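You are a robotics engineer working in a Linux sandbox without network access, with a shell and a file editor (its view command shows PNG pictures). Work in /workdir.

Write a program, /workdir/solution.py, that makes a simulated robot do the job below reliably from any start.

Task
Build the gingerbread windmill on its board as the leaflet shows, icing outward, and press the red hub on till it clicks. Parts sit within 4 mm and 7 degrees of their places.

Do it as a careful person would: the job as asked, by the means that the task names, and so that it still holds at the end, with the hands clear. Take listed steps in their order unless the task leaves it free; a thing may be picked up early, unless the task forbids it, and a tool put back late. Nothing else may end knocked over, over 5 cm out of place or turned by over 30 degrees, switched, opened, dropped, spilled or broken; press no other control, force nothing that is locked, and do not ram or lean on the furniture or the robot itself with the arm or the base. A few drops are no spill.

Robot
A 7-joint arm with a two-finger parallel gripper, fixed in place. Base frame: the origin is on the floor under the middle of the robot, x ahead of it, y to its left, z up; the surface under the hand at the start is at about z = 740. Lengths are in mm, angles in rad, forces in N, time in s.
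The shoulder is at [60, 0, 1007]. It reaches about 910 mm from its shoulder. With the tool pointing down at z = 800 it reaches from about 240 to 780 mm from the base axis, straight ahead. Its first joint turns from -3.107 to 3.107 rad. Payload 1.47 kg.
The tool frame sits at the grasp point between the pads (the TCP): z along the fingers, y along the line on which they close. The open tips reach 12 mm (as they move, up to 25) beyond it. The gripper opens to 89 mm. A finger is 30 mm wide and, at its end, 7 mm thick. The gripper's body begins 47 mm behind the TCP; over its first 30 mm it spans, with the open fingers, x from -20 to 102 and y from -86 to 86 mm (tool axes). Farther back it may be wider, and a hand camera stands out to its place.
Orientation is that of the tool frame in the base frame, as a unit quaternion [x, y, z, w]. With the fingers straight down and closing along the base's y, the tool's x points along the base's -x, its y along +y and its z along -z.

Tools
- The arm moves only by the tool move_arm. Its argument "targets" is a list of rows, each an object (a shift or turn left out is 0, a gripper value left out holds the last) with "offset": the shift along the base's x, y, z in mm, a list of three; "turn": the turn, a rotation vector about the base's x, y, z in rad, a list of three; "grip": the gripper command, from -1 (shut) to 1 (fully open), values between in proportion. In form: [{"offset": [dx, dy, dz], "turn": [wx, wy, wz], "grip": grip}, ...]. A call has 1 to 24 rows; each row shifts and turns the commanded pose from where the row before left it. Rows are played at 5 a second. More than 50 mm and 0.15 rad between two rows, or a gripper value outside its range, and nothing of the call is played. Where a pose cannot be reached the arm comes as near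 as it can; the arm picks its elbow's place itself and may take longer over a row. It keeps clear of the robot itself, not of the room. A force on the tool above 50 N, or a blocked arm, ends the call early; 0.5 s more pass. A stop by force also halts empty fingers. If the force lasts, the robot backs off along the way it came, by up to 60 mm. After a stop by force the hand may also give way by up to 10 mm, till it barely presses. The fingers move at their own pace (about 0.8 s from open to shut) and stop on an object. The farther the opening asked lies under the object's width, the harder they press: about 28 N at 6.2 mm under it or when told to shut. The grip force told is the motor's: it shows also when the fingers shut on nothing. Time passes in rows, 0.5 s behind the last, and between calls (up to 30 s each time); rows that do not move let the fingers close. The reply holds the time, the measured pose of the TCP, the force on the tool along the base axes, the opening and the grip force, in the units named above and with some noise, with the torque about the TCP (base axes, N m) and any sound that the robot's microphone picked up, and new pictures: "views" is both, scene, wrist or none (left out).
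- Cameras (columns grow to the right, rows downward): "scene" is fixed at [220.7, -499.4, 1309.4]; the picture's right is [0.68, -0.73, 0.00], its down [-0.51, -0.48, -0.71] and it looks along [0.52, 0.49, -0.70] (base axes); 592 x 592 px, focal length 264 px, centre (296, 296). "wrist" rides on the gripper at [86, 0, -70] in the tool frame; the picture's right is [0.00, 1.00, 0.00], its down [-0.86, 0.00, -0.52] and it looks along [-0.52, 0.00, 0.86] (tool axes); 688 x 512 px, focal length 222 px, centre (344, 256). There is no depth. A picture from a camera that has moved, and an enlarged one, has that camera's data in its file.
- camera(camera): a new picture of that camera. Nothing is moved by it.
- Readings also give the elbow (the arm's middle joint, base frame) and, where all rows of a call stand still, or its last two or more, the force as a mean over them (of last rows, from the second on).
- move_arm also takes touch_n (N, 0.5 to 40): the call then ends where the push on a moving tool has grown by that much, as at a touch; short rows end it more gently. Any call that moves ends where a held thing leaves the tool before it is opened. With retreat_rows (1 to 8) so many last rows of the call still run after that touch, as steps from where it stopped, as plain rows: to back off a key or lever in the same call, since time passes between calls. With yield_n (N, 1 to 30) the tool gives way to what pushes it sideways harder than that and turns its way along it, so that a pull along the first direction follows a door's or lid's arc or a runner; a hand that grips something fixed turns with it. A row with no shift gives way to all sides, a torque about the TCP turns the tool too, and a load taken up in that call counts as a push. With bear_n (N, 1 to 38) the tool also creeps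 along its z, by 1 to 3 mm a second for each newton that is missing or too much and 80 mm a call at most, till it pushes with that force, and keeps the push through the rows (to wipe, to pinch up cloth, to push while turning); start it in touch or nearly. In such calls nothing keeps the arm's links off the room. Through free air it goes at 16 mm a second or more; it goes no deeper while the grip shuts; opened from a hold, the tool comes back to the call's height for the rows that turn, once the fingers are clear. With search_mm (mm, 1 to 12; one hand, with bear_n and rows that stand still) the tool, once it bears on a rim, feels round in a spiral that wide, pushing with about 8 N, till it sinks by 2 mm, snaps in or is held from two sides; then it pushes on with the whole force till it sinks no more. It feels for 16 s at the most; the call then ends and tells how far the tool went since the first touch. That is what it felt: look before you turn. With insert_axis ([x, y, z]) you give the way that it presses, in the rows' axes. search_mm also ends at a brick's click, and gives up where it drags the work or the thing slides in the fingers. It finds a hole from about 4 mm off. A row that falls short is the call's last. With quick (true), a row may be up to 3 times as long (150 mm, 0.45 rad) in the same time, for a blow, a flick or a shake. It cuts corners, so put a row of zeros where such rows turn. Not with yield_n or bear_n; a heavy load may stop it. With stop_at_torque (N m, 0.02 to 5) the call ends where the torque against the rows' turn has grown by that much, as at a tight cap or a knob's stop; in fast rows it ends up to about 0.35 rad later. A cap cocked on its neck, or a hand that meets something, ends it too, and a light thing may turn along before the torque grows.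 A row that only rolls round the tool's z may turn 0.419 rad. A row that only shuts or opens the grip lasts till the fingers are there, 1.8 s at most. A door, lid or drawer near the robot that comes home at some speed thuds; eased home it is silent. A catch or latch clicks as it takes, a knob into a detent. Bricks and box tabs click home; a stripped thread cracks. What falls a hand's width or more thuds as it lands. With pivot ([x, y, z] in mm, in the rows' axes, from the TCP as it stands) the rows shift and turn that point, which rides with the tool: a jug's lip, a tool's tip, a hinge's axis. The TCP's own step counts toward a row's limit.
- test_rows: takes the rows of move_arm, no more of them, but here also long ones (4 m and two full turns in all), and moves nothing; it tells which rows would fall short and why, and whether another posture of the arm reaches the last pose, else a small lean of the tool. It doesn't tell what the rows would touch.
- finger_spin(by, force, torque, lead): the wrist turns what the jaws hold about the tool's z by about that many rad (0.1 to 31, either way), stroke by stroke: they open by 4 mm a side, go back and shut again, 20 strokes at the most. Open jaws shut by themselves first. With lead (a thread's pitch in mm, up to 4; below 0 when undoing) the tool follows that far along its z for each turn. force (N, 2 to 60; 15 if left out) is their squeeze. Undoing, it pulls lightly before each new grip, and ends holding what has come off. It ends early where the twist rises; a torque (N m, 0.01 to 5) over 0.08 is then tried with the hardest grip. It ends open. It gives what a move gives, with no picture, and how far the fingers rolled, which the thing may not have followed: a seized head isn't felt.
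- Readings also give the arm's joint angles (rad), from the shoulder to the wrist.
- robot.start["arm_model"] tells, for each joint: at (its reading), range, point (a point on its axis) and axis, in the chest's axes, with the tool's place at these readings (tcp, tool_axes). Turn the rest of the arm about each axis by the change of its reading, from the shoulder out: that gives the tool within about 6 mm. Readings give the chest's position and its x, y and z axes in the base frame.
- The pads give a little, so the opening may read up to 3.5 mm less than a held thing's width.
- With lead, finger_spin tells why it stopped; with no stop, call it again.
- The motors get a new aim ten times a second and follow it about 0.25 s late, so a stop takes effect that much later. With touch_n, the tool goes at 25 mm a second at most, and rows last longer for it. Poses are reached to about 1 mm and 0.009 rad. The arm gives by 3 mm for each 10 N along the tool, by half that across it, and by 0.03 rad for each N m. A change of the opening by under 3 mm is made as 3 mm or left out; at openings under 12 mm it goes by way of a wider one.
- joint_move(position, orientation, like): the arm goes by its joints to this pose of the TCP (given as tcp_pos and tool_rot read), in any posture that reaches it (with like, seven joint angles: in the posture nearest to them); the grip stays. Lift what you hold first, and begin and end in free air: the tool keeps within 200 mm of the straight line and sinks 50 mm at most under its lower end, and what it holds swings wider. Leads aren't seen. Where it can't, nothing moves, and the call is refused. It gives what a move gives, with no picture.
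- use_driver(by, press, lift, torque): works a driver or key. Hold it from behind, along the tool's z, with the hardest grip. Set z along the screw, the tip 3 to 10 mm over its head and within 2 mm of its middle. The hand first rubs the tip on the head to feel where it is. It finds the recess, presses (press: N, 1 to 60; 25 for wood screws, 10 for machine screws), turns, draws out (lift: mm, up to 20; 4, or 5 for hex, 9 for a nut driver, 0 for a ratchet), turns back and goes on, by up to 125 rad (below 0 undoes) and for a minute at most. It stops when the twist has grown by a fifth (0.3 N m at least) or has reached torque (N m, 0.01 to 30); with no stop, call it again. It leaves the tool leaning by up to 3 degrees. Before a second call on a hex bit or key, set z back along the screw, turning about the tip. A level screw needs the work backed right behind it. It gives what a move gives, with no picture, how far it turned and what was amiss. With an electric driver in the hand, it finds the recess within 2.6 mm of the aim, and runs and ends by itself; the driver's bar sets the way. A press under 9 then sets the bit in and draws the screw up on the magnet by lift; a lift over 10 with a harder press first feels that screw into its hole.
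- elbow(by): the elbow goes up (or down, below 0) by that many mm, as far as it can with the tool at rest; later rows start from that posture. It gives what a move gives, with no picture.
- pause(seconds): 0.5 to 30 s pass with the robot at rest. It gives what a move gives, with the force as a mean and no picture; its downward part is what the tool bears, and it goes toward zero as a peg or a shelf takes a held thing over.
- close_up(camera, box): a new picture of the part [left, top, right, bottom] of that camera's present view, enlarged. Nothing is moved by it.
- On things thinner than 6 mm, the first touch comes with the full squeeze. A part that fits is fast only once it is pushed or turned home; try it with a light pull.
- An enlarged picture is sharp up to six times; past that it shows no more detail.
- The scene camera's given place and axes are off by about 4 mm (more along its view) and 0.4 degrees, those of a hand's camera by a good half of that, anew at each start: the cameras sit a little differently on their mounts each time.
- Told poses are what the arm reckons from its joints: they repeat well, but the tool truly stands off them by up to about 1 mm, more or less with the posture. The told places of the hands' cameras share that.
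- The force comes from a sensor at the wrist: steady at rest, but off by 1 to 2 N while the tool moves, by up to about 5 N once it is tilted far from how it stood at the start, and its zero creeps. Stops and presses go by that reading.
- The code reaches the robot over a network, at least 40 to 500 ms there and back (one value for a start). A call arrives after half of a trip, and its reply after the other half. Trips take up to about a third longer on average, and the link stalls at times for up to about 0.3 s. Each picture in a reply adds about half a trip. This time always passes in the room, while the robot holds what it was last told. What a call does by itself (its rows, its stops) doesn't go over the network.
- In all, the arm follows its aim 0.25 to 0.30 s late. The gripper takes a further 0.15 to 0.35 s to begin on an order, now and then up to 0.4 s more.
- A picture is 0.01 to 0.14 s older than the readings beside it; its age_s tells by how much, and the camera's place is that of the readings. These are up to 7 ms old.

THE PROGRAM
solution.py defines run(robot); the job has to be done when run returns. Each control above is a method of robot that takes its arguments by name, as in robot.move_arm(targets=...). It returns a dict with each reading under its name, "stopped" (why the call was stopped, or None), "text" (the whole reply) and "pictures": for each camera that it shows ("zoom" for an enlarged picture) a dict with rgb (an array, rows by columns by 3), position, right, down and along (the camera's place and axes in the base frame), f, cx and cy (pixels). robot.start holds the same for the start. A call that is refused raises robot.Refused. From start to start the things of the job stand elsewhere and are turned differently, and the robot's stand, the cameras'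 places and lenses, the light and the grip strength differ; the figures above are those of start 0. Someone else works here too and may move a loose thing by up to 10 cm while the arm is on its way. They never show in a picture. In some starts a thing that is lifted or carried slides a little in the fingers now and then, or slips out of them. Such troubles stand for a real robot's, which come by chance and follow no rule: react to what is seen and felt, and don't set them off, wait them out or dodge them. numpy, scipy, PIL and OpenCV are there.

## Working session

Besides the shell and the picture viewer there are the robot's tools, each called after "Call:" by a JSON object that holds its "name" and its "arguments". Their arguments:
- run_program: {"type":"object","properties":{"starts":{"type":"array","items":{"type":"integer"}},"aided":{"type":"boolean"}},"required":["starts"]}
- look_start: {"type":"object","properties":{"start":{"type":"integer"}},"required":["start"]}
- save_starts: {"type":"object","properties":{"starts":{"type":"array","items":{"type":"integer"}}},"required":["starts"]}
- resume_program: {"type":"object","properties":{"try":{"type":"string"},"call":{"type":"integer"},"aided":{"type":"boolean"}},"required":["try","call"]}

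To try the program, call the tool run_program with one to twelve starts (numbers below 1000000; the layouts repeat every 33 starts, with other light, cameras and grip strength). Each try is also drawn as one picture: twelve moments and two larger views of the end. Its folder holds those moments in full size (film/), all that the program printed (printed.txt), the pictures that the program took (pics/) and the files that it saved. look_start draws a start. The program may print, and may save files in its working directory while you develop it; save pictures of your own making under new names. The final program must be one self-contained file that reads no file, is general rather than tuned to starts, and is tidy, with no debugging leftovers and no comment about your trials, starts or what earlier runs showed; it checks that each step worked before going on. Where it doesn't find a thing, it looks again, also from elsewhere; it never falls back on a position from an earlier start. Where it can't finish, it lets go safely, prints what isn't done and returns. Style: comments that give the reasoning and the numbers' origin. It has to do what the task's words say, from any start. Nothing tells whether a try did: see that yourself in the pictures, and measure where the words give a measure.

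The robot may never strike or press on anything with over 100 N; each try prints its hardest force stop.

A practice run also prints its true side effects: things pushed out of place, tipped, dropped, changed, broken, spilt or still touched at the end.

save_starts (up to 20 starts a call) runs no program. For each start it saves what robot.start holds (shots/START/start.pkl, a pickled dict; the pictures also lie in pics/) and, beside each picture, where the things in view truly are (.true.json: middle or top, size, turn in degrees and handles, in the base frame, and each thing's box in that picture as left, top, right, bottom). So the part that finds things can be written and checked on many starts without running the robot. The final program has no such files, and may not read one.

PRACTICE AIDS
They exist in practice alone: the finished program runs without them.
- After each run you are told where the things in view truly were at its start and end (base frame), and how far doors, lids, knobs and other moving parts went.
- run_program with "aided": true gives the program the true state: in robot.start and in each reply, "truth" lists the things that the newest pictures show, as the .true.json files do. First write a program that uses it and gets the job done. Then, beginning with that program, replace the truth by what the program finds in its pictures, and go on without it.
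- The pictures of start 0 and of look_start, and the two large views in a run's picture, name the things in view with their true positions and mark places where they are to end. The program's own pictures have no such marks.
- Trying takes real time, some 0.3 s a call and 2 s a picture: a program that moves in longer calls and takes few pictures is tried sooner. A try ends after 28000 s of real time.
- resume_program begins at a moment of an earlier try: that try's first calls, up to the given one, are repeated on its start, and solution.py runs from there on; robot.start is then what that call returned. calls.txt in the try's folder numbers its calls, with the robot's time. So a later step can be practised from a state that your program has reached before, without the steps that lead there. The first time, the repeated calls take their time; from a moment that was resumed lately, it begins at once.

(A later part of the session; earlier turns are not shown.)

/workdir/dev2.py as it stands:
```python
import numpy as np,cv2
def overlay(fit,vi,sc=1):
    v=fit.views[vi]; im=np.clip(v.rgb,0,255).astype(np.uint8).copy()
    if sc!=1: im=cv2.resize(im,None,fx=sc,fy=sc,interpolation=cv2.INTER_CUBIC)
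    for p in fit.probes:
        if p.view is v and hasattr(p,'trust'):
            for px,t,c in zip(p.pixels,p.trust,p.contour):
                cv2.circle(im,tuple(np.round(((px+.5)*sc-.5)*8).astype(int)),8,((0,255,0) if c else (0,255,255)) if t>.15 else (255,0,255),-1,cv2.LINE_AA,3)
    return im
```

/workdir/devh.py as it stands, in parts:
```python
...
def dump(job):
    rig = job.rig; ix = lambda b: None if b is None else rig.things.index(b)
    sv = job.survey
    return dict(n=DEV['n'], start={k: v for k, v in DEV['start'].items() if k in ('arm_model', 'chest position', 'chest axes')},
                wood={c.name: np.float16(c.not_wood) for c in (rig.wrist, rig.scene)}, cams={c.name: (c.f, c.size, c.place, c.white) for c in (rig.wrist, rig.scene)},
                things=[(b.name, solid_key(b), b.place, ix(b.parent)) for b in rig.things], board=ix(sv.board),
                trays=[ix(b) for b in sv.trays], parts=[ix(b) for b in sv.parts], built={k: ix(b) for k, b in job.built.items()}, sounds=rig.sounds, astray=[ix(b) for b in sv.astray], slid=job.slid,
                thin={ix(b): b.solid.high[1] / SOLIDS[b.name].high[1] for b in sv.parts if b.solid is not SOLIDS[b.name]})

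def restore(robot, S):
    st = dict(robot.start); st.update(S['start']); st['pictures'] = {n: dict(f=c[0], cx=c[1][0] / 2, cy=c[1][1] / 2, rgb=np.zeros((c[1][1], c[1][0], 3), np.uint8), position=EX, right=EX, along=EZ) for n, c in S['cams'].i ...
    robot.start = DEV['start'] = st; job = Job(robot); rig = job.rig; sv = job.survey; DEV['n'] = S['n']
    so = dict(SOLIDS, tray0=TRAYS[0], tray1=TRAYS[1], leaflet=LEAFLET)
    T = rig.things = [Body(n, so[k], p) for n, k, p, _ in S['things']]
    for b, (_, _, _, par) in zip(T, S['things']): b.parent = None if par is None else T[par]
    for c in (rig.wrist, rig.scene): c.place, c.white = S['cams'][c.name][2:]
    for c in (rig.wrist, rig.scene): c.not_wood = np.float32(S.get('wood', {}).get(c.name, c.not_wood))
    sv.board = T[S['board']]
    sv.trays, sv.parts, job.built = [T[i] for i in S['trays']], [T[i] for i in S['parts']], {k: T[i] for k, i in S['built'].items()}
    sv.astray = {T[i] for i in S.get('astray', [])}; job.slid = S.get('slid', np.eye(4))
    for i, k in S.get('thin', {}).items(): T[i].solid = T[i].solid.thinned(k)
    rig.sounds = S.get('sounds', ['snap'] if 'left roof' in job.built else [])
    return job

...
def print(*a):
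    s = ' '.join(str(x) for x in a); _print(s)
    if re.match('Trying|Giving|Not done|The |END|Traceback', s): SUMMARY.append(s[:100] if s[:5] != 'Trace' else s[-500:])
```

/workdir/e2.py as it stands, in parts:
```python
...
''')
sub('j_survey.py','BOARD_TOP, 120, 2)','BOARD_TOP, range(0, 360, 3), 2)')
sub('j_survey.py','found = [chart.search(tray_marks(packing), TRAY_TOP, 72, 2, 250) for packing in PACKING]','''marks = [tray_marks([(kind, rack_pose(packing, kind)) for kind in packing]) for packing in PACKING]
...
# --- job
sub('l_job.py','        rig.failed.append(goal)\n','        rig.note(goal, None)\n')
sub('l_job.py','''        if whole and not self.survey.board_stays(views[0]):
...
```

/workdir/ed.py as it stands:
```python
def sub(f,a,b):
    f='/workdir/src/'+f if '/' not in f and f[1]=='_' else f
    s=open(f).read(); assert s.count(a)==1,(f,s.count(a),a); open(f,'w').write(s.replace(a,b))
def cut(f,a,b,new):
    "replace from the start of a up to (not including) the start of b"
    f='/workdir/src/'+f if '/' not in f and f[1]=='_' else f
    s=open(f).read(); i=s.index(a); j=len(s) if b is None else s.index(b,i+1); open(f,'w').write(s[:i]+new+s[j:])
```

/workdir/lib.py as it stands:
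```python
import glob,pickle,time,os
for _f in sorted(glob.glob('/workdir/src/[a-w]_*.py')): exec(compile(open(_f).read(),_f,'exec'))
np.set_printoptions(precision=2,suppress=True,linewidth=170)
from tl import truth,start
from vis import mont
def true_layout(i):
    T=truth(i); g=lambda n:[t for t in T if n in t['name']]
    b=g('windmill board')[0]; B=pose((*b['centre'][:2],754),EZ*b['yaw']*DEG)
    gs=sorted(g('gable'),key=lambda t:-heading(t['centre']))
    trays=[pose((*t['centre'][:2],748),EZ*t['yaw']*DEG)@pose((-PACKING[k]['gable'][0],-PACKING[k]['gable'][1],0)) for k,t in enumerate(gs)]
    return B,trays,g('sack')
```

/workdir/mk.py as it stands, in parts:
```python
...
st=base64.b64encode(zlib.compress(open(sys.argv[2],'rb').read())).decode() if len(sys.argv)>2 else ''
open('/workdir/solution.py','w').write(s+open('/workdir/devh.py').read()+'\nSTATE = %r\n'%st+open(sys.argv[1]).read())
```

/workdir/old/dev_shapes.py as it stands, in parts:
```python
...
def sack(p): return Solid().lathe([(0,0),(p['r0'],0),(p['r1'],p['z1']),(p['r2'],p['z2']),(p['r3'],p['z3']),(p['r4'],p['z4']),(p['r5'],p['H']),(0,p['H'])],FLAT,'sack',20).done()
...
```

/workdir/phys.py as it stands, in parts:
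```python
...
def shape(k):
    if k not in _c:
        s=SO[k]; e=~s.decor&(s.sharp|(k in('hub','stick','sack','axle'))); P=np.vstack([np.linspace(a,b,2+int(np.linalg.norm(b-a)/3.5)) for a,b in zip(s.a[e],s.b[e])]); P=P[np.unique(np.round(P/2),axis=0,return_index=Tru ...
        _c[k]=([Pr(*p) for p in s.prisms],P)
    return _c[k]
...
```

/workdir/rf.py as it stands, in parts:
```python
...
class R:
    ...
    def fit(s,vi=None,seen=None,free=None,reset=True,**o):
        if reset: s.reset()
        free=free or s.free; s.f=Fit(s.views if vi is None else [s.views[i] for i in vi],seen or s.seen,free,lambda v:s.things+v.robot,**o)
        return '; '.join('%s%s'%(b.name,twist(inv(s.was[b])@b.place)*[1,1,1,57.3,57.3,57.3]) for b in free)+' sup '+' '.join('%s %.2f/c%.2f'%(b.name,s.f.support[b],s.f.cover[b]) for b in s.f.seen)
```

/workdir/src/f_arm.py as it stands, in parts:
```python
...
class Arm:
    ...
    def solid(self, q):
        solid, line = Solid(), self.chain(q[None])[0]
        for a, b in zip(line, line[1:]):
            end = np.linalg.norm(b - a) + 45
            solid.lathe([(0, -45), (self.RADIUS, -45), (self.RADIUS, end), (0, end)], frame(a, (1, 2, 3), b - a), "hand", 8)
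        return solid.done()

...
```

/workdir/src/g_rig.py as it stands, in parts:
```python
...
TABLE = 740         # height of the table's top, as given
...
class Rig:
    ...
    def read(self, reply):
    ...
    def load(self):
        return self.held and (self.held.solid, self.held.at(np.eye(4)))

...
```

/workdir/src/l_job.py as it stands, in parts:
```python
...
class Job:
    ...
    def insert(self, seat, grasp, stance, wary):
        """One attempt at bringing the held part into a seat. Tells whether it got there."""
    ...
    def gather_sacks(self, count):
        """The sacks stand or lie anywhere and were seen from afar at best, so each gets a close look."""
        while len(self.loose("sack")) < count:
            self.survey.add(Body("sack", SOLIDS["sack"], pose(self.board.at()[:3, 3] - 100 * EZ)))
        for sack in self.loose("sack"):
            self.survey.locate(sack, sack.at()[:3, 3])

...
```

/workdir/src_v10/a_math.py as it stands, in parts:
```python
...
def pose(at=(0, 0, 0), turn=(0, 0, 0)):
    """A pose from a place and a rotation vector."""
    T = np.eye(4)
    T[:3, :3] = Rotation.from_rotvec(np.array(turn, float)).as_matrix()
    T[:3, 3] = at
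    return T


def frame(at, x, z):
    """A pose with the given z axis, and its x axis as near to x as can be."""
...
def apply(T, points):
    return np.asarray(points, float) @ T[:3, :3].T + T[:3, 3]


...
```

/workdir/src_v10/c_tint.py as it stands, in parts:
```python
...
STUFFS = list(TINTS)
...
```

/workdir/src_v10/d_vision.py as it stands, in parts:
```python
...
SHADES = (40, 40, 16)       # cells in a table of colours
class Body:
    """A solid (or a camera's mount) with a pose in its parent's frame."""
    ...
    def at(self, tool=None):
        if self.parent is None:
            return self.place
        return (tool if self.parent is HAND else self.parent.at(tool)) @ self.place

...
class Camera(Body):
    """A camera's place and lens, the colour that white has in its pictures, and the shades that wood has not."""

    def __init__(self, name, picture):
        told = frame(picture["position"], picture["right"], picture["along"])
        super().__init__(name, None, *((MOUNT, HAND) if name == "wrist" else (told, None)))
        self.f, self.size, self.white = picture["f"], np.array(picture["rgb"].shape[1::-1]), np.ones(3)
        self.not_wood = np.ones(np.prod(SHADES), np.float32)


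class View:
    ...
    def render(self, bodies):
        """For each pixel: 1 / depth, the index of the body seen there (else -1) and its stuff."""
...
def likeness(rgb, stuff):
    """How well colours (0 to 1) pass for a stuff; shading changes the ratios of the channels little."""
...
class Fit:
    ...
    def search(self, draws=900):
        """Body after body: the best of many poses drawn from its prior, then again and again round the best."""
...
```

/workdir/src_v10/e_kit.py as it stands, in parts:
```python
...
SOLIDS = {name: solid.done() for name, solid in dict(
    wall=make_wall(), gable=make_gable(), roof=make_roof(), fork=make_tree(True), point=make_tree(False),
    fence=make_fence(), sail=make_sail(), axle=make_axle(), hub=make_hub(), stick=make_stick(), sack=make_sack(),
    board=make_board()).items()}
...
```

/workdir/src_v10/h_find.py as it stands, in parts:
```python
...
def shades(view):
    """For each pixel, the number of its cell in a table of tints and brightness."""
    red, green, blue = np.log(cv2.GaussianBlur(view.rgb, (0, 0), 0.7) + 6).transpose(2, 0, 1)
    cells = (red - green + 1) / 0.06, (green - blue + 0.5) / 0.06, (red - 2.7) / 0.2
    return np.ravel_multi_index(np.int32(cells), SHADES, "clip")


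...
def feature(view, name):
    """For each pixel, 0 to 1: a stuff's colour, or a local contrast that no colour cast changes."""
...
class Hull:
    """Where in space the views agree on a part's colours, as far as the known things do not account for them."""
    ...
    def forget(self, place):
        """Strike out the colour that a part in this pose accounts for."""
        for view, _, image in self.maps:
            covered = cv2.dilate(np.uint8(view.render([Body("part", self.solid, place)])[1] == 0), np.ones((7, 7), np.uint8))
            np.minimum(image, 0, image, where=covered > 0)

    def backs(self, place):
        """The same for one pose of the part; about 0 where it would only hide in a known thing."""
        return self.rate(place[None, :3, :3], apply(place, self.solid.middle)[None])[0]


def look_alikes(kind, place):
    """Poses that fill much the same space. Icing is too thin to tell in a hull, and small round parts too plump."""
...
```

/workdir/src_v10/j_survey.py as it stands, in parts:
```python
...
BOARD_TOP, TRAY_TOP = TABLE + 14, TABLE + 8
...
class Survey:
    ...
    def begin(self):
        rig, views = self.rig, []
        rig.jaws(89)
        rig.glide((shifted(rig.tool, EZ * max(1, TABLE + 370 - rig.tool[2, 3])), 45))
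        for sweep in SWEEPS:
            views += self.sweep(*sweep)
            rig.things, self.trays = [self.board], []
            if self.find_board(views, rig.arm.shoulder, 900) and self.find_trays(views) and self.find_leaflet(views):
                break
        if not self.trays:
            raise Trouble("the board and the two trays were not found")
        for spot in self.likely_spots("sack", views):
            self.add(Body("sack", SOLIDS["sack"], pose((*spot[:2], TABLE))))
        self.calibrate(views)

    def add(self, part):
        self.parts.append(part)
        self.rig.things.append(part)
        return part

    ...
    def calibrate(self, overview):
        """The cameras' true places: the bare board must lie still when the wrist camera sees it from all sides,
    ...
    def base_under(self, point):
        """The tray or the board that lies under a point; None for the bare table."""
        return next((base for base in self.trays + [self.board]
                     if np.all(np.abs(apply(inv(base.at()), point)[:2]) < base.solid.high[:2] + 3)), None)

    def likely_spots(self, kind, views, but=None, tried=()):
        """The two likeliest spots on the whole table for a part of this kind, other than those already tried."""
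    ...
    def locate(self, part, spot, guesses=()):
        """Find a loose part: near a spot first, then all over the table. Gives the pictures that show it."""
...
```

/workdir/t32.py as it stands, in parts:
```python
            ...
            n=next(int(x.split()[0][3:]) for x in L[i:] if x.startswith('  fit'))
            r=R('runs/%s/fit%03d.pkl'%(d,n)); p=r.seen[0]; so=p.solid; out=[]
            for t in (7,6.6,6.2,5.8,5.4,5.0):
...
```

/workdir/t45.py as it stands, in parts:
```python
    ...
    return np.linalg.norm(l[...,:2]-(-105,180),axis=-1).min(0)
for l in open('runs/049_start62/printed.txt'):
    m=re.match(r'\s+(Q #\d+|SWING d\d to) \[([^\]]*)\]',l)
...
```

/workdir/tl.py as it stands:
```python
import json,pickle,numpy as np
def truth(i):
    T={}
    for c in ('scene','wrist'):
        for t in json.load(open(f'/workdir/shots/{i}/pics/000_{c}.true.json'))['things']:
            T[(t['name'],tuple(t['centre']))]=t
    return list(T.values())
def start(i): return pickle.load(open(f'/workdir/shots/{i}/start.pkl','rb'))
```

View /workdir/runs/050_start63/fit563.jpg

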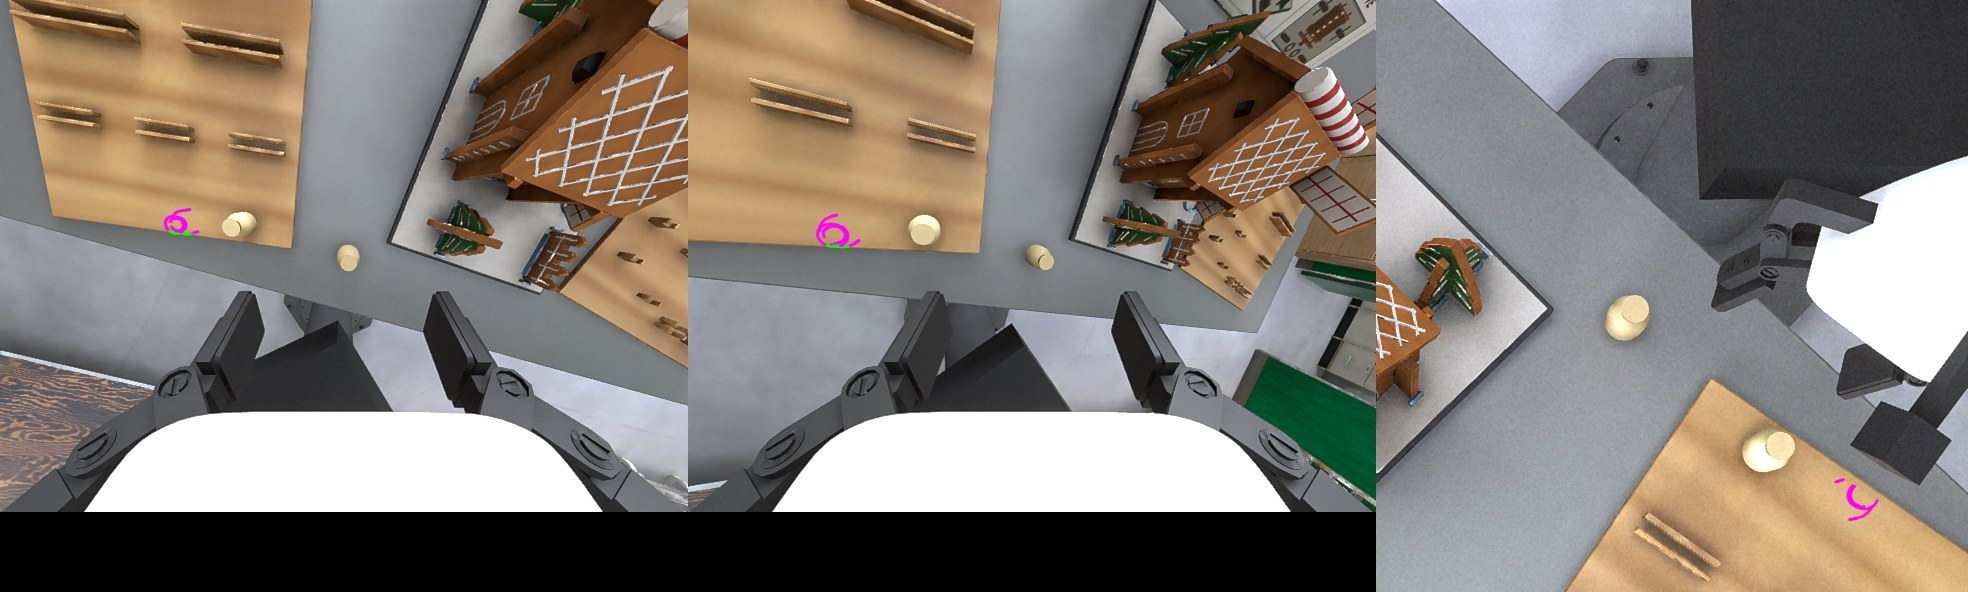

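```bash
cd /workdir && sed -n 110,300p src/d_vision.py; cat src/c_tint.py; sed -n 1,50p src/h_find.py
```

```text
class Probes:
    """Points on the edges of a body that a view should show, and how to look for them."""

    def __init__(self, view, body, near, count=900):
        self.view, self.body = view, body
        solid, T = body.solid, body.at(view.tool)
        eye = apply(inv(T), view.camera()[:3, 3])
        sight = unit(eye - (solid.a + solid.b) / 2)
        facing = np.sum(solid.n * sight, 1), np.sum(solid.m * sight, 1)
        contour = (facing[0] > 0) != (facing[1] > 0)
        crease = solid.sharp & (np.minimum(*facing) > 0.1)
        # Decor lies on a biscuit's faces, and cannot be made out when these are seen at under 12 degrees.
        edges = np.flatnonzero((contour | crease) & ~(solid.decor & (sight[:, 1] * np.sign(solid.a[:, 1]) < 0.2)))
        length = np.linalg.norm(solid.b - solid.a, axis=1)
        number = np.ceil(length[edges] / max(1.2, length[edges].sum() / count)).astype(int)
        edge = np.repeat(edges, number)
        share = np.concatenate([(np.arange(n) + 0.5) / n for n in number])
        span = length[edge] / np.repeat(number, number)
        local = solid.a[edge] + (solid.b - solid.a)[edge] * share[:, None]
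        along = unit(solid.b - solid.a)[edge]
        # The way across the edge, square to the line of sight and pointing off the body.
        across = np.cross(along, unit(local - eye))
        slant = np.linalg.norm(across, axis=1)
        across *= np.where(np.sum(across * (solid.n + solid.m)[edge], 1) < 0, -1, 1)[:, None]
        pixels, depth = view.project(apply(T, local))
        normal = across @ (view.camera()[:3, :3].T @ T[:3, :3]).T
        normal = normal[:, :2] / (np.linalg.norm(normal[:, :2], axis=1, keepdims=True) + 1e-9)
        # A point is hidden where the picture is nearer on either side of its edge.
        sides = [view.sample(near, (pixels + normal * side)[None])[0] for side in (-2.5, 2.5)]
        hidden = 1 / (np.minimum(*sides) + 1e-9) < depth - 1.0 - 3 * depth / view.f
        crowded = 1 / (sides[1] + 1e-9) < depth - 4.0 - 12 * depth / view.f
        keep = view.inside(pixels, depth) & ~hidden & ~crowded & (slant > 0.12)
        self.edge, self.share, self.local = edge[keep], share[keep], local[keep]
        self.pixels, self.depth, self.normal = pixels[keep], depth[keep], normal[keep]
        self.contour, self.stuff = contour[self.edge], solid.stuff[self.edge]
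        self.span = (span * slant)[keep]
        self.points = apply(T, self.local)

    def gradient(self):
        """Pixels that each point moves across its edge for a millimetre along the base's axes."""
        ray = (self.pixels + 0.5 - self.view.centre) / self.view.f
        g = np.c_[self.normal, -np.sum(self.normal * ray, 1)] * (self.view.f / self.depth)[:, None]
        return g @ self.view.camera()[:3, :3].T

    def jacobian(self, free):
        """The same for small shifts and turns of each free body, in that body's own frame."""
        g, blocks = self.gradient(), []
        for body in free:
            sign = int(self.body.rides_on(body)) - int(self.view.mount.rides_on(body))
            T = body.at(self.view.tool)
            blocks += [sign * g @ T[:3, :3], sign * np.cross(self.points - T[:3, 3], g) @ T[:3, :3]]
        return np.hstack(blocks)

    def scan(self, reach, steps=20):
        """Rate how much the picture looks like each point's edge, up to `reach` pixels to either side."""
        self.step = max(0.7, reach / steps)
        image = cv2.GaussianBlur(self.view.rgb, (0, 0), max(0.8, 0.7 * self.step))
        self.offsets = np.arange(-steps, steps + 1) * self.step
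        line = np.arange(-steps - 3, steps + 4)[:, None] * self.step * self.normal[:, None] + self.pixels[:, None]
        tangent = self.normal[:, None, ::-1] * (1, -1) * max(1.5, self.step)
        colour = sum(self.view.sample(image, line + tangent * k) for k in (-1, 0, 1)) / 3
        bright = (colour[:, :-6] + colour[:, 6:]).mean(-1) / 2
        self.slope = np.linalg.norm(colour[:, 4:-2] - colour[:, 2:-4], axis=-1)
        contrast = self.slope / (bright + 25)
        stuff = self.stuff[:, None]
        inner, outer = likeness(colour[:, :-6], stuff), likeness(colour[:, 6:], stuff)
        # A crease has the same stuff on both sides. Piping is too thin to show its full colour,
        # but is lighter than its ground if white, and darker if red.
        fitting = np.where(self.contour[:, None], inner * (1 - 0.45 * outer), 0.7 * inner * outer)
        lighter = (colour[:, 2:-4] - colour[:, 4:-2])[..., 2] > 0
        for name, light in (("white piping", True), ("red piping", False)):
            fitting = np.where(stuff == STUFFS.index(name), (lighter == light) * (0.3 + 0.7 * inner), fitting)
        padded = np.pad(self.slope, ((0, 0), (1, 1)), mode="edge")
        before, after = padded[:, :-2], padded[:, 2:]
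        peak = (self.slope > before) & (self.slope > after)
        self.rating = peak * fitting * contrast ** 2 / (contrast ** 2 + 0.09 ** 2)
        self.places = self.offsets + self.step * peak * (after - before) / (2 * (2 * self.slope - before - after) + 1e-6)

    def match(self, expected, width):
        """The best edge near where each point is expected: its offset, and the trust in it (0 to 1)."""
        rating = self.rating * np.exp(-0.5 * ((self.places - expected[:, None]) / width[:, None]) ** 2)
        best = rating.argmax(1)[:, None]
        return np.take_along_axis(self.places, best, 1)[:, 0], np.take_along_axis(rating, best, 1)[:, 0]

    def score(self, expected, width):
        """How well each row of expected offsets meets the edges; `width` is in pixels."""
        spread = np.exp(-0.5 * (np.arange(-6, 7) * self.step / max(width, 0.8 * self.step)) ** 2)
        padded = np.pad(self.rating, ((0, 0), (7, 7)))
        smooth = np.max([w * padded[:, k:k + len(self.offsets) + 2] for k, w in enumerate(spread)], 0)
        smooth[:, [0, -1]] = 0
        index = np.clip(np.round((expected - self.offsets[0]) / self.step) + 1, 0, len(self.offsets) + 1)
        return smooth[np.arange(len(smooth)), index.astype(int)] @ self.span


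class Fit:
    """Moves bodies till their edges lie on those in the pictures.

    `free` gives, for each body that may move, the spread (six numbers, in its own frame) of what
    is known about its pose. `seen` are the bodies whose edges count, `hiding(view)` all that may
    stand in the way. Afterwards `support[body]` is the share of a body's contour that was found,
    `length[body]` how much of it was in sight, `cover[body]` the share of its area that has
    the right colour, and `spread[body]` the doubt that is left.
    """

    def __init__(self, views, seen, free, hiding, search=True, passes=3):
        self.views, self.seen, self.free, self.hiding = views, seen, list(free), hiding
        self.sigma = np.maximum(np.concatenate([free[body] for body in self.free]), 1e-5)
        self.prior = [body.place for body in self.free]
        self.cov = np.diag(self.sigma ** 2)
        self.support = {body: 0.0 for body in seen}
        self.length, self.cover = dict(self.support), dict(self.support)
        for number in range(passes):
            if not self.look(wide=number == 0):
                break
            self.settle(self.search() if search and number == 0 else np.zeros(len(self.sigma)))
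        doubt = np.sqrt(np.diag(self.cov)).reshape(-1, 6)
        self.spread = dict(zip(self.free, doubt))

    def merit(self, body):
        """The length of contour that was found, less that which was not."""
        return (2 * self.support[body] - 1) * self.length[body]

    def shows(self, body):
        """Whether the body is there. Piping, blurred, takes the right colour from up to 70 % of an iced face."""
        return self.support[body] > 0.45 and self.cover[body] > (0.25 if body.solid.decor.any() else 0.5)

    def look(self, wide):
        self.probes, right, area = [], 0, 0
        for view in self.views:
            near, owner, stuffs = view.render(self.seen + [b for b in self.hiding(view) if b not in self.seen])
            shown = (owner >= 0) & (owner < len(self.seen))
            right = right + np.bincount(owner[shown], likeness(view.rgb[shown], stuffs[shown]), len(self.seen))
            area = area + np.bincount(owner[shown], minlength=len(self.seen))
            for body in self.seen:
                probes = Probes(view, body, near)
                if len(probes.edge) >= 6:
                    probes.J = probes.jacobian(self.free)
                    doubt = np.sqrt(((probes.J * self.sigma) ** 2).sum(1))
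                    probes.scan(3 * np.percentile(doubt, 75) if wide else 1.5 * view.f / np.median(probes.depth))
                    self.probes.append(probes)
        self.cover = dict(zip(self.seen, right / (area + 30)))
        return bool(self.probes)

    def search(self, draws=900):
        """Body after body: the best of many poses drawn from its prior, then again and again round the best."""
        random, step = np.random.default_rng(0), np.zeros(len(self.sigma))
        for first in range(0, len(step), 6):
            own = np.s_[first:first + 6]
            sigma, moving = self.sigma[own], [p for p in self.probes if p.J[:, own].any()]
            # Edges that wait for no later body are the surest guide, if there are enough of them.
            probes = [p for p in moving if not p.J[:, first + 6:].any()]
            probes = probes if sum(p.span.sum() for p in probes) > 150 else moving
            if not probes or sigma.max() < 0.5:
                continue
            tries = random.normal(size=(draws, 6)) * sigma * np.linspace(0, 1.5, draws)[:, None]
            for narrow in (0.35, 0.2, 0.12, 0.06, 0.03):
                score = sum(p.score(p.J @ step + tries @ p.J[:, own].T, narrow * p.offsets[-1] / 3) for p in probes)
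                # A step of one spread has to gain 2 mm of edge, and a 250th of all that is found.
                score -= (2 + 0.004 * score.max()) * np.sum((tries / sigma) ** 2, 1)
                best = tries[np.argsort(-score)[:30]]
                steps = random.normal(size=tries.shape) * sigma * narrow * random.uniform(0.2, 1.5, (draws, 1))
                tries = np.vstack([best, (np.repeat(best, draws // 30, 0) + steps)[30:]])
            step[own] = tries[0]
        return step

    def settle(self, step):
        """Weighted least squares, with ever less patience for edges that lie off."""
        moved = np.concatenate([twist(inv(T) @ body.place) for T, body in zip(self.prior, self.free)])
        for patience in (2.5, 2.0, 1.6, 1.3, 1.0, 1.0):
            normal, right = np.diag(self.sigma ** -2.0), -moved / self.sigma ** 2
            for p in self.probes:
                # An edge is good to some 0.2 mm or half a pixel, and its errors persist over some 8 mm.
                error = np.hypot(0.2 * p.view.f / p.depth, 0.5 * p.step / 0.7)
                p.found, p.trust = p.match(p.J @ step, 1.3 * patience * error)
                weight = p.trust * p.span / 8 / error ** 2
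                # Glare and rounded edges swell or shrink a whole contour by as much, so that tells nothing.
                swell = weight * p.contour
                pull = p.J.T * weight - np.outer(p.J.T @ swell, swell) / (swell.sum() + np.median(error) ** -2)
                normal += pull @ p.J
                right += pull @ p.found
            step = np.linalg.solve(normal, right)
        self.cov = np.linalg.inv(normal)
        for body, d in zip(self.free, step.reshape(-1, 6)):
            body.place = body.place @ pose(d[:3], d[3:])
        for body in self.seen:
            own = [p for p in self.probes if p.body is body]
            self.length[body] = sum(p.span @ p.contour for p in own)
            found = sum((p.span * p.contour) @ np.minimum(p.trust / 0.3, 1) for p in own)
            self.support[body] = found / (self.length[body] + 1e-6)


# Colours under white light, as ranges of log(R/G), log(G/B) and log(brightest channel).
TINTS = {
    "none":   ((-9, -9, 0), (9, 9, 9)),
    "bread":  ((0.38, 0.38, 3.2), (0.85, 1.10, 5.6)),
    "icing":  ((-0.08, -0.10, 4.4), (0.12, 0.18, 5.7)),
    "rail":   ((-0.45, -0.35, 3.3), (-0.10, -0.06, 5.6)),
    "green":  ((-0.95, 0.25, 3.2), (-0.25, 0.95, 5.5)),
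    "red":    ((0.75, -0.45, 3.5), (2.00, 0.25, 5.6)),
    "yellow": ((0.02, 0.90, 4.0), (0.40, 2.60, 5.7)),
    "black":  ((-0.15, -0.18, 0.0), (0.25, 0.25, 4.4)),
    "sack":   ((0.05, 0.19, 4.3), (0.16, 0.36, 5.7)),
    "wood":   ((0.19, 0.25, 3.9), (0.34, 0.45, 5.6)),
    "paper":  ((-0.04, -0.02, 4.2), (0.12, 0.22, 5.7)),
    "hand":   ((-9, -9, 0), (9, 9, 9)),
    "white piping": ((-0.10, -0.10, 4.2), (0.28, 0.35, 5.7)),
    "red piping":   ((0.20, -0.45, 3.5), (2.00, 0.25, 5.6)),
}
STUFFS = list(TINTS)
TINT_LOW, TINT_HIGH = np.array(list(TINTS.values()), np.float32).transpose(1, 0, 2)

# ------------------------------------------------------------ finding things

def shades(view):
    """For each pixel, the number of its cell in a table of tints and brightness."""
    red, green, blue = np.log(cv2.GaussianBlur(view.rgb, (0, 0), 0.7) + 6).transpose(2, 0, 1)
    cells = (red - green + 1) / 0.06, (green - blue + 0.5) / 0.06, (red - 2.7) / 0.2
    return np.ravel_multi_index(np.int32(cells), SHADES, "clip")


def learn_wood(views, things):
    """Biscuits cast their colour on the wood near them, so a camera learns in this light which shades are whose."""
    counts = np.full((2, np.prod(SHADES)), 1e-6)
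    for view in views:
        stuffs, cells = view.render(things + view.robot)[2], shades(view)
        for count, name in zip(counts, ("bread", "wood")):
            within = cv2.erode(np.uint8(stuffs == STUFFS.index(name)), np.ones((3, 3), np.uint8)) > 0
            count += np.bincount(cells[within], minlength=len(count))
    bread, wood = (gaussian_filter((count / count.sum()).reshape(SHADES), 0.7).ravel() for count in counts)
    views[0].mount.not_wood = np.float32((bread + 1e-4) / (bread + wood + 1e-4))


def feature(view, name):
    """For each pixel, 0 to 1: a stuff's colour, or a local contrast that no colour cast changes."""
    logs = np.log(cv2.GaussianBlur(view.rgb, (0, 0), 0.7) + 6)
    light, patch = logs.mean(-1), np.ones((11, 11), np.uint8)
    if name == "bluish":
        blue = logs[..., 2] - logs[..., 0]
        return np.clip((cv2.morphologyEx(blue, cv2.MORPH_TOPHAT, patch) - 0.05) / 0.15, 0, 1) * (
            blue > np.median(blue))
    dark = np.clip((cv2.morphologyEx(light, cv2.MORPH_BLACKHAT, patch) - 0.05) / 0.3, 0, 1)
    if name == "dark":
        return dark
    if name == "print":     # from -1, so that what is out of sight (0) counts neither way
        paper = likeness(cv2.dilate(view.rgb, patch), STUFFS.index("paper"))
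        return 2 * cv2.erode(paper * np.minimum(8 * cv2.blur(dark, (21, 21)), 1), np.ones((15, 15), np.uint8)) - 1
    alike = likeness(cv2.GaussianBlur(view.rgb, (0, 0), 0.7), STUFFS.index(name))
    if name == "sack":
        # Marzipan is yellower than paper (0.15 against 0.06), and less orange than wood (0.02 against -0.15).
        yellow, not_orange = logs @ np.float32([-1, 2, -1]) - 0.08, logs @ np.float32([-2, 3, -1]) + 0.13
        return alike * np.clip(np.minimum(yellow / 0.05, not_orange / 0.1), 0, 1)
    return alike * view.mount.not_wood[shades(view)] if name == "bread" else alike


class Chart:
    """What some views show, laid onto level planes, but for what known bodies hide."""

    def __init__(self, views, known, centre, reach, cell):
        self.views, self.cell = views, cell
        steps = np.arange(-reach, reach + 1, cell)
```

```bash
cd /workdir && export OMP_NUM_THREADS=1 && cat t42.py; cat > t47.py <<'E'
from rf import *
import glob,re
np.set_printoptions(precision=2,suppress=True,linewidth=200)
def stats(v,m):
    rgb=cv2.GaussianBlur(v.rgb,(0,0),.7); L=np.log(rgb[m]+6)
    q=lambda x: np.percentile(x,(20,50,80))
    return 'n%d RG %s GB %s y %s no %s L %.1f f %.2f'%(m.sum(),q(L[:,0]-L[:,1]),q(L[:,1]-L[:,2]),q(L@[-1,2,-1]),q(L@[-2,3,-1]),np.median(L.max(1)),feature(v,'sack')[m].mean())
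r=R('runs/050_start63/fit563.pkl')
for v in r.views:
    for c in ((240,328,740),(148,424,748)):
        m=cv2.erode(np.uint8(v.render([Body('s',SOLIDS['sack'],pose(c))]+v.robot)[1]==0),np.ones((5,5)))>0
        if m.sum(): print('sack',stats(v,m))
    m=cv2.erode(np.uint8(v.render(r.things+v.robot)[2]==STUFFS.index('wood')),np.ones((9,9)))>0
    print('WOOD',stats(v,m))
E
python3 t47.py
```

```text
from rf import *
for i,d,_,_ in pickle.load(open('tints.pkl','rb')):
    r=R(sorted(glob.glob(d+'/fit00[345].pkl'))[-1]); sk=true_layout(i%33)[2]; things=[t for t in r.things if t.name!='sack']
    hull=Hull(r.views[:3],lambda v:things+v.robot,'sack',r.by['board'].at()[:3,3],750,54,6); o=[]
    while len(o)<3 and (p:=hull.search(1,0)):
        c=apply(p[0],hull.solid.middle); o.append('%3.0f(%.2f)'%(min(np.linalg.norm((c-q['centre'])[:2]) for q in sk),hull.backs(p[0]))); hull.forget(p[0])
    print(i,' '.join(o),end=' | ',flush=True)
sack n538 RG [0.07 0.08 0.09] GB [0.22 0.24 0.26] y [0.14 0.15 0.17] no [0.06 0.08 0.1 ] L 5.5 f 0.91
sack n547 RG [0.01 0.06 0.11] GB [0.18 0.24 0.29] y [0.15 0.18 0.19] no [0.07 0.12 0.16] L 5.6 f 0.82
WOOD n47297 RG [0.2  0.22 0.26] GB [0.34 0.37 0.4 ] y [0.12 0.14 0.17] no [-0.13 -0.07 -0.05] L 5.3 f 0.38
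sack n309 RG [0.08 0.09 0.09] GB [0.24 0.25 0.26] y [0.15 0.16 0.17] no [0.06 0.08 0.08] L 5.4 f 1.00
sack n491 RG [0.07 0.08 0.1 ] GB [0.23 0.26 0.29] y [0.17 0.18 0.2 ] no [0.08 0.1  0.12] L 5.5 f 0.98
WOOD n69636 RG [0.21 0.23 0.26] GB [0.31 0.35 0.39] y [0.08 0.13 0.16] no [-0.17 -0.11 -0.07] L 5.2 f 0.23
sack n360 RG [0.09 0.1  0.13] GB [0.24 0.25 0.29] y [0.14 0.15 0.17] no [0.02 0.05 0.07] L 5.3 f 0.99
sack n573 RG [0.06 0.08 0.08] GB [0.23 0.26 0.26] y [0.17 0.18 0.18] no [0.09 0.1  0.12] L 5.4 f 0.99
WOOD n75200 RG [0.19 0.21 0.24] GB [0.3  0.33 0.37] y [0.08 0.12 0.15] no [-0.16 -0.1  -0.06] L 5.2 f 0.30
sack n1269 RG [0.07 0.09 0.1 ] GB [0.21 0.23 0.24] y [0.13 0.14 0.15] no [0.03 0.05 0.08] L 5.5 f 0.94
sack n1410 RG [-0.01  0.07  0.09] GB [0.15 0.22 0.24] y [0.14 0.15 0.17] no [0.06 0.09 0.17] L 5.6 f 0.82
WOOD n40261 RG [0.19 0.21 0.22] GB [0.31 0.33 0.35] y [0.1  0.12 0.14] no [-0.12 -0.08 -0.05] L 5.4 f 0.39
```

```bash
cd /workdir && export OMP_NUM_THREADS=1 && cat > t48.py <<'E'
from rf import *
from PIL import Image
np.set_printoptions(precision=2,suppress=True,linewidth=200)
r=R('runs/050_start63/fit563.pkl'); part=r.seen[0]
print([(t.name,t.at()[:3,3].round()) for t in r.things if t.name in('sack','leaflet')], part.place[:3,3])
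for reach in (120,240):
    hull=Hull(r.views,lambda v:[t for t in r.things if t is not part]+v.robot,'sack',np.array([236,334,740.]),reach,200,4)
    print([(apply(p,hull.solid.middle).round(),round(hull.backs(p),2)) for p in hull.search(4,9)], hull.backs(pose((240,328,740))))
Image.fromarray(np.hstack([np.pad(np.uint8((m[2]+1)*127),((0,592-m[2].shape[0]),(0,0))) for m in hull.maps])).resize((1328,296)).save('/tmp/m.png')
E
python3 t48.py
```

```text
[('leaflet', array([652., 487., 746.])), ('sack', array([148., 424., 748.])), ('sack', array([ 90., 464., 738.]))] [ 90.33 464.1  738.46]
[(array([101., 459., 765.]), np.float64(3.18)), (array([100., 458., 765.]), np.float64(3.17)), (array([ 95., 461., 762.]), np.float64(3.16)), (array([ 90., 465., 757.]), np.float64(3.15))] 2.2566297566079347
[(array([100., 460., 764.]), np.float64(3.18)), (array([100., 459., 765.]), np.float64(3.16)), (array([ 90., 464., 757.]), np.float64(3.16)), (array([ 96., 461., 762.]), np.float64(3.15))] 2.2566297566079347
```

View /tmp/m.png

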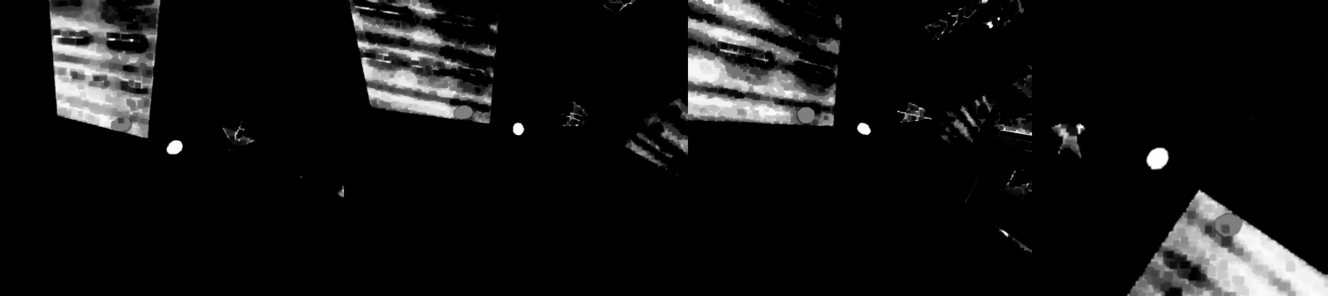

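```bash
cd /workdir && export OMP_NUM_THREADS=1 && cat > t49.py <<'E'
from rf import *
import glob,re
np.set_printoptions(precision=2,suppress=True,linewidth=200)
D=[]
for d in sorted(glob.glob('runs/04[2389]*')+glob.glob('runs/05*')):
    txt=open(d+'/printed.txt').read(); st=sorted(glob.glob(d+'/state_*.pkl'))
    if not st: continue
    S=pickle.load(open(st[0],'rb'))
    if 'wood' not in S: continue
    for m in list(re.finditer(r'LOCATE sack.*\n\s+fit(\d+) (?:.*\n)+?\s+found at \[(.*?)\] y \[(.*?)\] z \[(.*?)\]',txt))[:2]:
        try: r=R(d+'/fit%03d.pkl'%int(m[1]))
        except FileNotFoundError: continue
        c,y,z=(np.array(m[k].split(),float) for k in (2,3,4)); T=frame(c,np.cross(y,z),z)@pose(-SOLIDS['sack'].middle); row=[]
        things=[t for t in r.things if t.name!='sack']; sack=Body('sack',SOLIDS['sack'],T)
        for v in r.views:
            v.mount.not_wood=np.float32(S['wood'][v.mount.name])
            _,own,stf=v.render([sack]+things+v.robot)
            ms=cv2.erode(np.uint8(own==0),np.ones((3,3)))>0; mw=cv2.erode(np.uint8(stf==STUFFS.index('wood')),np.ones((9,9)))>0
            rgb=cv2.GaussianBlur(v.rgb,(0,0),.7); nw=v.mount.not_wood[shades(v)]
            row.append(dict(cam=v.mount.name,s=rgb[ms],w=rgb[mw][::7],ns=nw[ms],nw=nw[mw][::7]))
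        D.append((d,m[1],row))
pickle.dump(D,open('sackpix.pkl','wb'))
E
python3 t49.py; cat > t50.py <<'E'
from lib import *
D=pickle.load(open('sackpix.pkl','rb'))
def old(rgb,nw,wood):
    L=np.log(rgb+6); return likeness(rgb,STUFFS.index('sack'))*np.clip(np.minimum((L@[-1,2,-1]-.08)/.05,(L@[-2,3,-1]+.13)/.1),0,1)
def tab(rgb,nw,wood):
    L=np.log(rgb+6); return likeness(rgb,STUFFS.index('sack'))*np.clip((L@[-1,2,-1]-.08)/.05,0,1)*np.minimum(nw*4,1)
def rel(rgb,nw,wood):
    L=np.log(rgb+6); return likeness(rgb,STUFFS.index('sack'))*np.clip(np.minimum((L@[-1,2,-1]-.08)/.05,(L@[-2,3,-1]-wood-.05)/.06),0,1)
for d,n,row in D:
    o=[]
    for f in (old,tab,rel):
        a=[];b=[]
        for v in row:
            wood=np.median(np.log(v['w']+6)@[-2,3,-1]) if len(v['w'])>200 else -.15
            if len(v['s'])>30: a.append(f(v['s'],v['ns'],wood).mean())
            if len(v['w'])>200: b.append(np.mean(f(v['w'],v['nw'],wood)>.5))
        o.append('%.2f/%.2f %.2f'%(np.mean(a),np.min(a),np.mean(b) if b else -1))
    print(d[5:],' | '.join(o))
E
python3 t50.py
```

```text
042_start48 0.88/0.84 0.04 | 0.12/0.06 0.00 | 0.84/0.71 0.00
042_start48 0.74/0.46 0.07 | 0.24/0.17 0.00 | 0.73/0.43 0.01
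042_start49 0.98/0.98 0.00 | 0.40/0.18 0.00 | 0.98/0.98 0.00
042_start49 0.85/0.81 0.00 | 0.41/0.30 0.00 | 0.86/0.81 0.01
042_start51 0.84/0.83 0.02 | 0.41/0.37 0.00 | 0.83/0.81 0.01
042_start51 0.86/0.78 0.02 | 0.43/0.38 0.00 | 0.86/0.78 0.01
043_start52 0.90/0.89 0.03 | 0.39/0.30 0.00 | 0.89/0.88 0.00
043_start52 0.89/0.88 0.02 | 0.35/0.26 0.00 | 0.89/0.87 0.00
043_start56 0.86/0.77 0.04 | 0.24/0.21 0.00 | 0.83/0.73 0.01
043_start56 0.82/0.79 0.04 | 0.39/0.31 0.00 | 0.82/0.79 0.02
043_start59 0.78/0.73 0.03 | 0.20/0.14 0.00 | 0.78/0.73 0.02
043_start59 0.77/0.74 0.00 | 0.08/0.05 0.00 | 0.76/0.73 0.00
043_start61 0.86/0.83 0.00 | 0.45/0.38 0.00 | 0.86/0.83 0.00
043_start61 0.89/0.80 0.01 | 0.56/0.53 0.00 | 0.89/0.80 0.01
048_start50 0.78/0.75 0.00 | 0.29/0.22 0.00 | 0.77/0.75 0.01
048_start50 0.88/0.79 0.01 | 0.27/0.16 0.00 | 0.88/0.80 0.01
048_start63 0.87/0.74 0.26 | 0.44/0.24 0.00 | 0.86/0.74 0.01
048_start64 0.73/0.58 0.05 | 0.45/0.29 0.00 | 0.72/0.58 0.01
048_start64 0.77/0.57 0.07 | 0.41/0.30 0.01 | 0.77/0.57 0.03
048_start65 0.95/0.90 0.00 | 0.47/0.40 0.00 | 0.95/0.90 0.00
048_start65 0.90/0.82 0.00 | 0.55/0.43 0.00 | 0.90/0.82 0.00
050_start43 0.83/0.71 0.00 | 0.12/0.08 0.00 | 0.83/0.71 0.00
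050_start43 0.80/0.70 0.03 | 0.23/0.15 0.00 | 0.80/0.70 0.03
050_start62 0.79/0.70 0.00 | 0.24/0.18 0.00 | 0.79/0.70 0.00
050_start62 0.76/0.74 0.00 | 0.18/0.17 0.00 | 0.76/0.74 0.00
050_start63 0.86/0.76 0.27 | 0.47/0.26 0.00 | 0.84/0.75 0.03
050_start63 0.90/0.82 0.32 | 0.55/0.43 0.00 | 0.89/0.78 0.02
050_start77 0.89/0.81 0.02 | 0.30/0.24 0.00 | 0.89/0.81 0.00
050_start77 0.89/0.82 0.02 | 0.26/0.24 0.00 | 0.89/0.82 0.00
050_start78 0.92/0.90 0.01 | 0.20/0.04 0.00 | 0.91/0.88 0.00
050_start78 0.88/0.83 0.04 | 0.19/0.09 0.00 | 0.88/0.83 0.02
050_start87 0.78/0.71 0.03 | 0.52/0.45 0.00 | 0.78/0.71 0.00
050_start87 0.81/0.75 0.07 | 0.35/0.24 0.00 | 0.81/0.75 0.01
```

```bash
cd /workdir && export OMP_NUM_THREADS=1 && cat > /tmp/e.py <<'E'
import sys; sys.path.insert(0,'/workdir')
from ed import *
cut('h_find.py','def learn_wood','def feature','''def lemon(logs):
    """How far colours lean from orange toward lemon."""
    return logs @ np.float32([-2, 3, -1])


def learn_wood(views, things):
    """Biscuits cast their colour on the wood near them, so a camera learns in this light which shades are whose."""
    counts, camera, tints = np.full((2, np.prod(SHADES)), 1e-6), views[0].mount, [[views[0].mount.wood_tint]]
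    for view in views:
        stuffs, cells = view.render(things + view.robot)[2], shades(view)
        bread, wood = (cv2.erode(np.uint8(stuffs == STUFFS.index(name)), np.ones((3, 3), np.uint8)) > 0 for name in ("bread", "wood"))
        counts += [np.bincount(cells[within], minlength=counts.shape[1]) for within in (bread, wood)]
        tints.append(lemon(np.log(view.rgb[wood] + 6)))
    bread, wood = (gaussian_filter((count / count.sum()).reshape(SHADES), 0.7).ravel() for count in counts)
    camera.not_wood, camera.wood_tint = np.float32((bread + 1e-4) / (bread + wood + 1e-4)), np.median(np.concatenate(tints))


''')
cut('h_find.py','        # Marzipan is yellower','    return alike * view','''        # Marzipan is yellower than paper (0.15 against 0.06), and by some 0.17 less orange than wood.
        yellow, not_wood = logs @ np.float32([-1, 2, -1]) - 0.08, lemon(logs) - view.mount.wood_tint - 0.05
        return alike * np.clip(np.minimum(yellow / 0.05, not_wood / 0.06), 0, 1)
''')
sub('d_vision.py','''and the shades that wood has not."""''','''and how wood looks in them."""''')
sub('d_vision.py','''        self.not_wood = np.ones(np.prod(SHADES), np.float32)''','''        self.not_wood, self.wood_tint = np.ones(np.prod(SHADES), np.float32), -0.15''')
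sub('j_survey.py','''        for spot in self.likely_spots("sack", views):
            self.add(Body("sack", SOLIDS["sack"], pose((*spot[:2], TABLE))))
        self.calibrate(views)
''','''        for spot in self.likely_spots("sack", views):
            self.add(Body("sack", SOLIDS["sack"], pose((*spot[:2], TRAY_TOP if self.base_under(spot) else TABLE))))
        self.calibrate(views)
''')
sub('j_survey.py','''        for spot in self.likely_spots("sack", views):
''','''        learn_wood(views, rig.things)
        for spot in self.likely_spots("sack", views):
''')
sub('l_job.py','''            self.survey.locate(sack, sack.at()[:3, 3])''','''            self.survey.locate(sack, sack.at()[:3, 3], look_alikes("sack", sack.at()))''')
sub('/workdir/devh.py',"wood={c.name: np.float16(c.not_wood) for c in (rig.wrist, rig.scene)},","wood={c.name: np.float16(c.not_wood) for c in (rig.wrist, rig.scene)}, tint={c.name: c.wood_tint for c in (rig.wrist, rig.scene)},")
sub('/workdir/devh.py',"c.not_wood = np.float32(S.get('wood', {}).get(c.name, c.not_wood))","c.not_wood, c.wood_tint = np.float32(S.get('wood', {}).get(c.name, c.not_wood)), S.get('tint', {}).get(c.name, -.11)")
E
python3 /tmp/e.py && cat > t42.py <<'E'
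from rf import *
for d in sorted(glob.glob('runs/04[238]*')+glob.glob('runs/05*'))[int(sys.argv[1])::2]:
    i=int(d.split('start')[1])
    r=R(sorted(glob.glob(d+'/fit00[345].pkl'))[-1]); sk=true_layout(i%33)[2]; things=[t for t in r.things if t.name!='sack']
    r.views[0].mount.wood_tint=-.15; learn_wood(r.views[:3],things)
    hull=Hull(r.views[:3],lambda v:things+v.robot,'sack',r.by['board'].at()[:3,3],750,54,6); o=[]
    while len(o)<3 and (p:=hull.search(1,0)):
        c=apply(p[0],hull.solid.middle); o.append('%3.0f(%.2f)'%(min(np.linalg.norm((c-q['centre'])[:2]) for q in sk),hull.backs(p[0]))); hull.forget(p[0])
    print(i,'%.2f'%r.views[0].mount.wood_tint,' '.join(o),end=' | ',flush=True)
E
(python3 t42.py 0 > /tmp/a.txt 2>&1 & python3 t42.py 1 > /tmp/b.txt 2>&1; wait; cat /tmp/a.txt /tmp/b.txt); echo; sed -i 's/^for reach in/for v in r.views: v.mount.wood_tint=-.11\nfor reach in/' t48.py; python3 t48.py; python3 sm.py runs/050_start43 | grep -v "^ take\|^ put" | cut -c1-170 | head -90
```

```text
Traceback (most recent call last):
  File "/workdir/t42.py", line 2, in <module>
    for d in sorted(glob.glob('runs/04[238]*')+glob.glob('runs/05*'))[int(sys.argv[1])::2]:
                                                                          ^^^
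NameError: name 'sys' is not defined. Did you forget to import 'sys'?
Traceback (most recent call last):
  File "/workdir/t42.py", line 2, in <module>
    for d in sorted(glob.glob('runs/04[238]*')+glob.glob('runs/05*'))[int(sys.argv[1])::2]:
                                                                          ^^^
NameError: name 'sys' is not defined. Did you forget to import 'sys'?

[('leaflet', array([652., 487., 746.])), ('sack', array([148., 424., 748.])), ('sack', array([ 90., 464., 738.]))] [ 90.33 464.1  738.46]
[(array([240., 328., 761.]), np.float64(2.86)), (array([242., 329., 761.]), np.float64(2.57))] 2.2553896863325575
[(array([240., 328., 761.]), np.float64(2.88)), (array([242., 329., 761.]), np.float64(2.57))] 2.2553896863325575
### runs/050_start43
ok: wall
== right wall at call 67 t 146
Trying again: the wall may have slid in the fingers
 PRESENT
 left 0.0 open 6.0
== gable at call 107 t 218
Trying again: the gable may have slid in the fingers
 PRESENT
 left 0.3 open 6.4
ok: front_gable axle
== sail at call 221 t 454
Trying again: the sail may have slid in the fingers
 PRESENT
 left 32.7 open 6.8
 PRESENT
 left 30.9 open 6.4
 PRESENT
 left 28.8 open 6.4
 PRESENT
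 left 0.1 open 6.4
== sail at call 317 t 616
 left 7.6 open 6.4
 PRESENT
 left 21.1 open 6.4
 PRESENT
 left 27.5 open 6.4
 PRESENT
 left 7.3 open 6.4
 PRESENT
 left -0.7 open 6.4
== sail at call 427 t 801
Trying again: the sail may have slid in the fingers
 PRESENT
 left 26.0 open 6.4
 PRESENT
 left 8.2 open 6.4
 PRESENT
 left 7.5 open 6.4
 PRESENT
Trying again: the sail may have slid in the fingers
 PRESENT
 left -0.2 open 6.4
ok: inspect
== sail at call 554 t 1033
Trying again: the sail may have slid in the fingers
 PRESENT
 left 17.8 open 6.4
 PRESENT
 left 26.2 open 6.4
 PRESENT
 left 25.5 open 6.4
 PRESENT
 left -0.3 open 6.4
== sail at call 648 t 1197
Trying again: the sail may have slid in the fingers
 PRESENT
 left 6.8 open 6.4
 PRESENT
 left 5.7 open 6.4
 PRESENT
 left 3.7 open 6.4
 PRESENT
 left -0.2 open 6.4
== inspect at call 747 t 1375
 LOCATE axle near [397. 36. 875.] #759
 found at [391. 36. 874.] y [ 0.98 -0.07 0.18] z [-0.19 -0.02 0.98] board
== axle at call 770 t 1417
Trying again: the axle may have slid in the fingers
 PRESENT
 left 1.0 open 23.7
== sail at call 814 t 1503
Trying again: the sail may have slid in the fingers
 PRESENT
 left -0.1 open 6.4
ok: hub hub roof right_roof stick fork right_fork point right_point fence
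== right fence at call 1191 t 2219
 left 1.8 open 6.0
 LOCATE sack near [290. 421. 740.] #1224
 found at [290. 421. 767.] y [-0.07 1. -0. ] z [0. 0. 1.] tray
 LOCATE sack near [408. 533. 740.] #1247
 found at [412. 536. 759.] y [-0.05 1. -0. ] z [0. 0. 1.] None
== sack at call 1268 t 2405
 gentle 26.9 open 26.8 grip 1.1 True
 left -0.8 open 26.8
== right sack at call 1302 t 2478
 gentle 26.9 open 27.2 grip 1.0 True
 left -0.5 open 27.2
== inspect at call 1340 t 2556
The windmill is built, and the hub has clicked.
```

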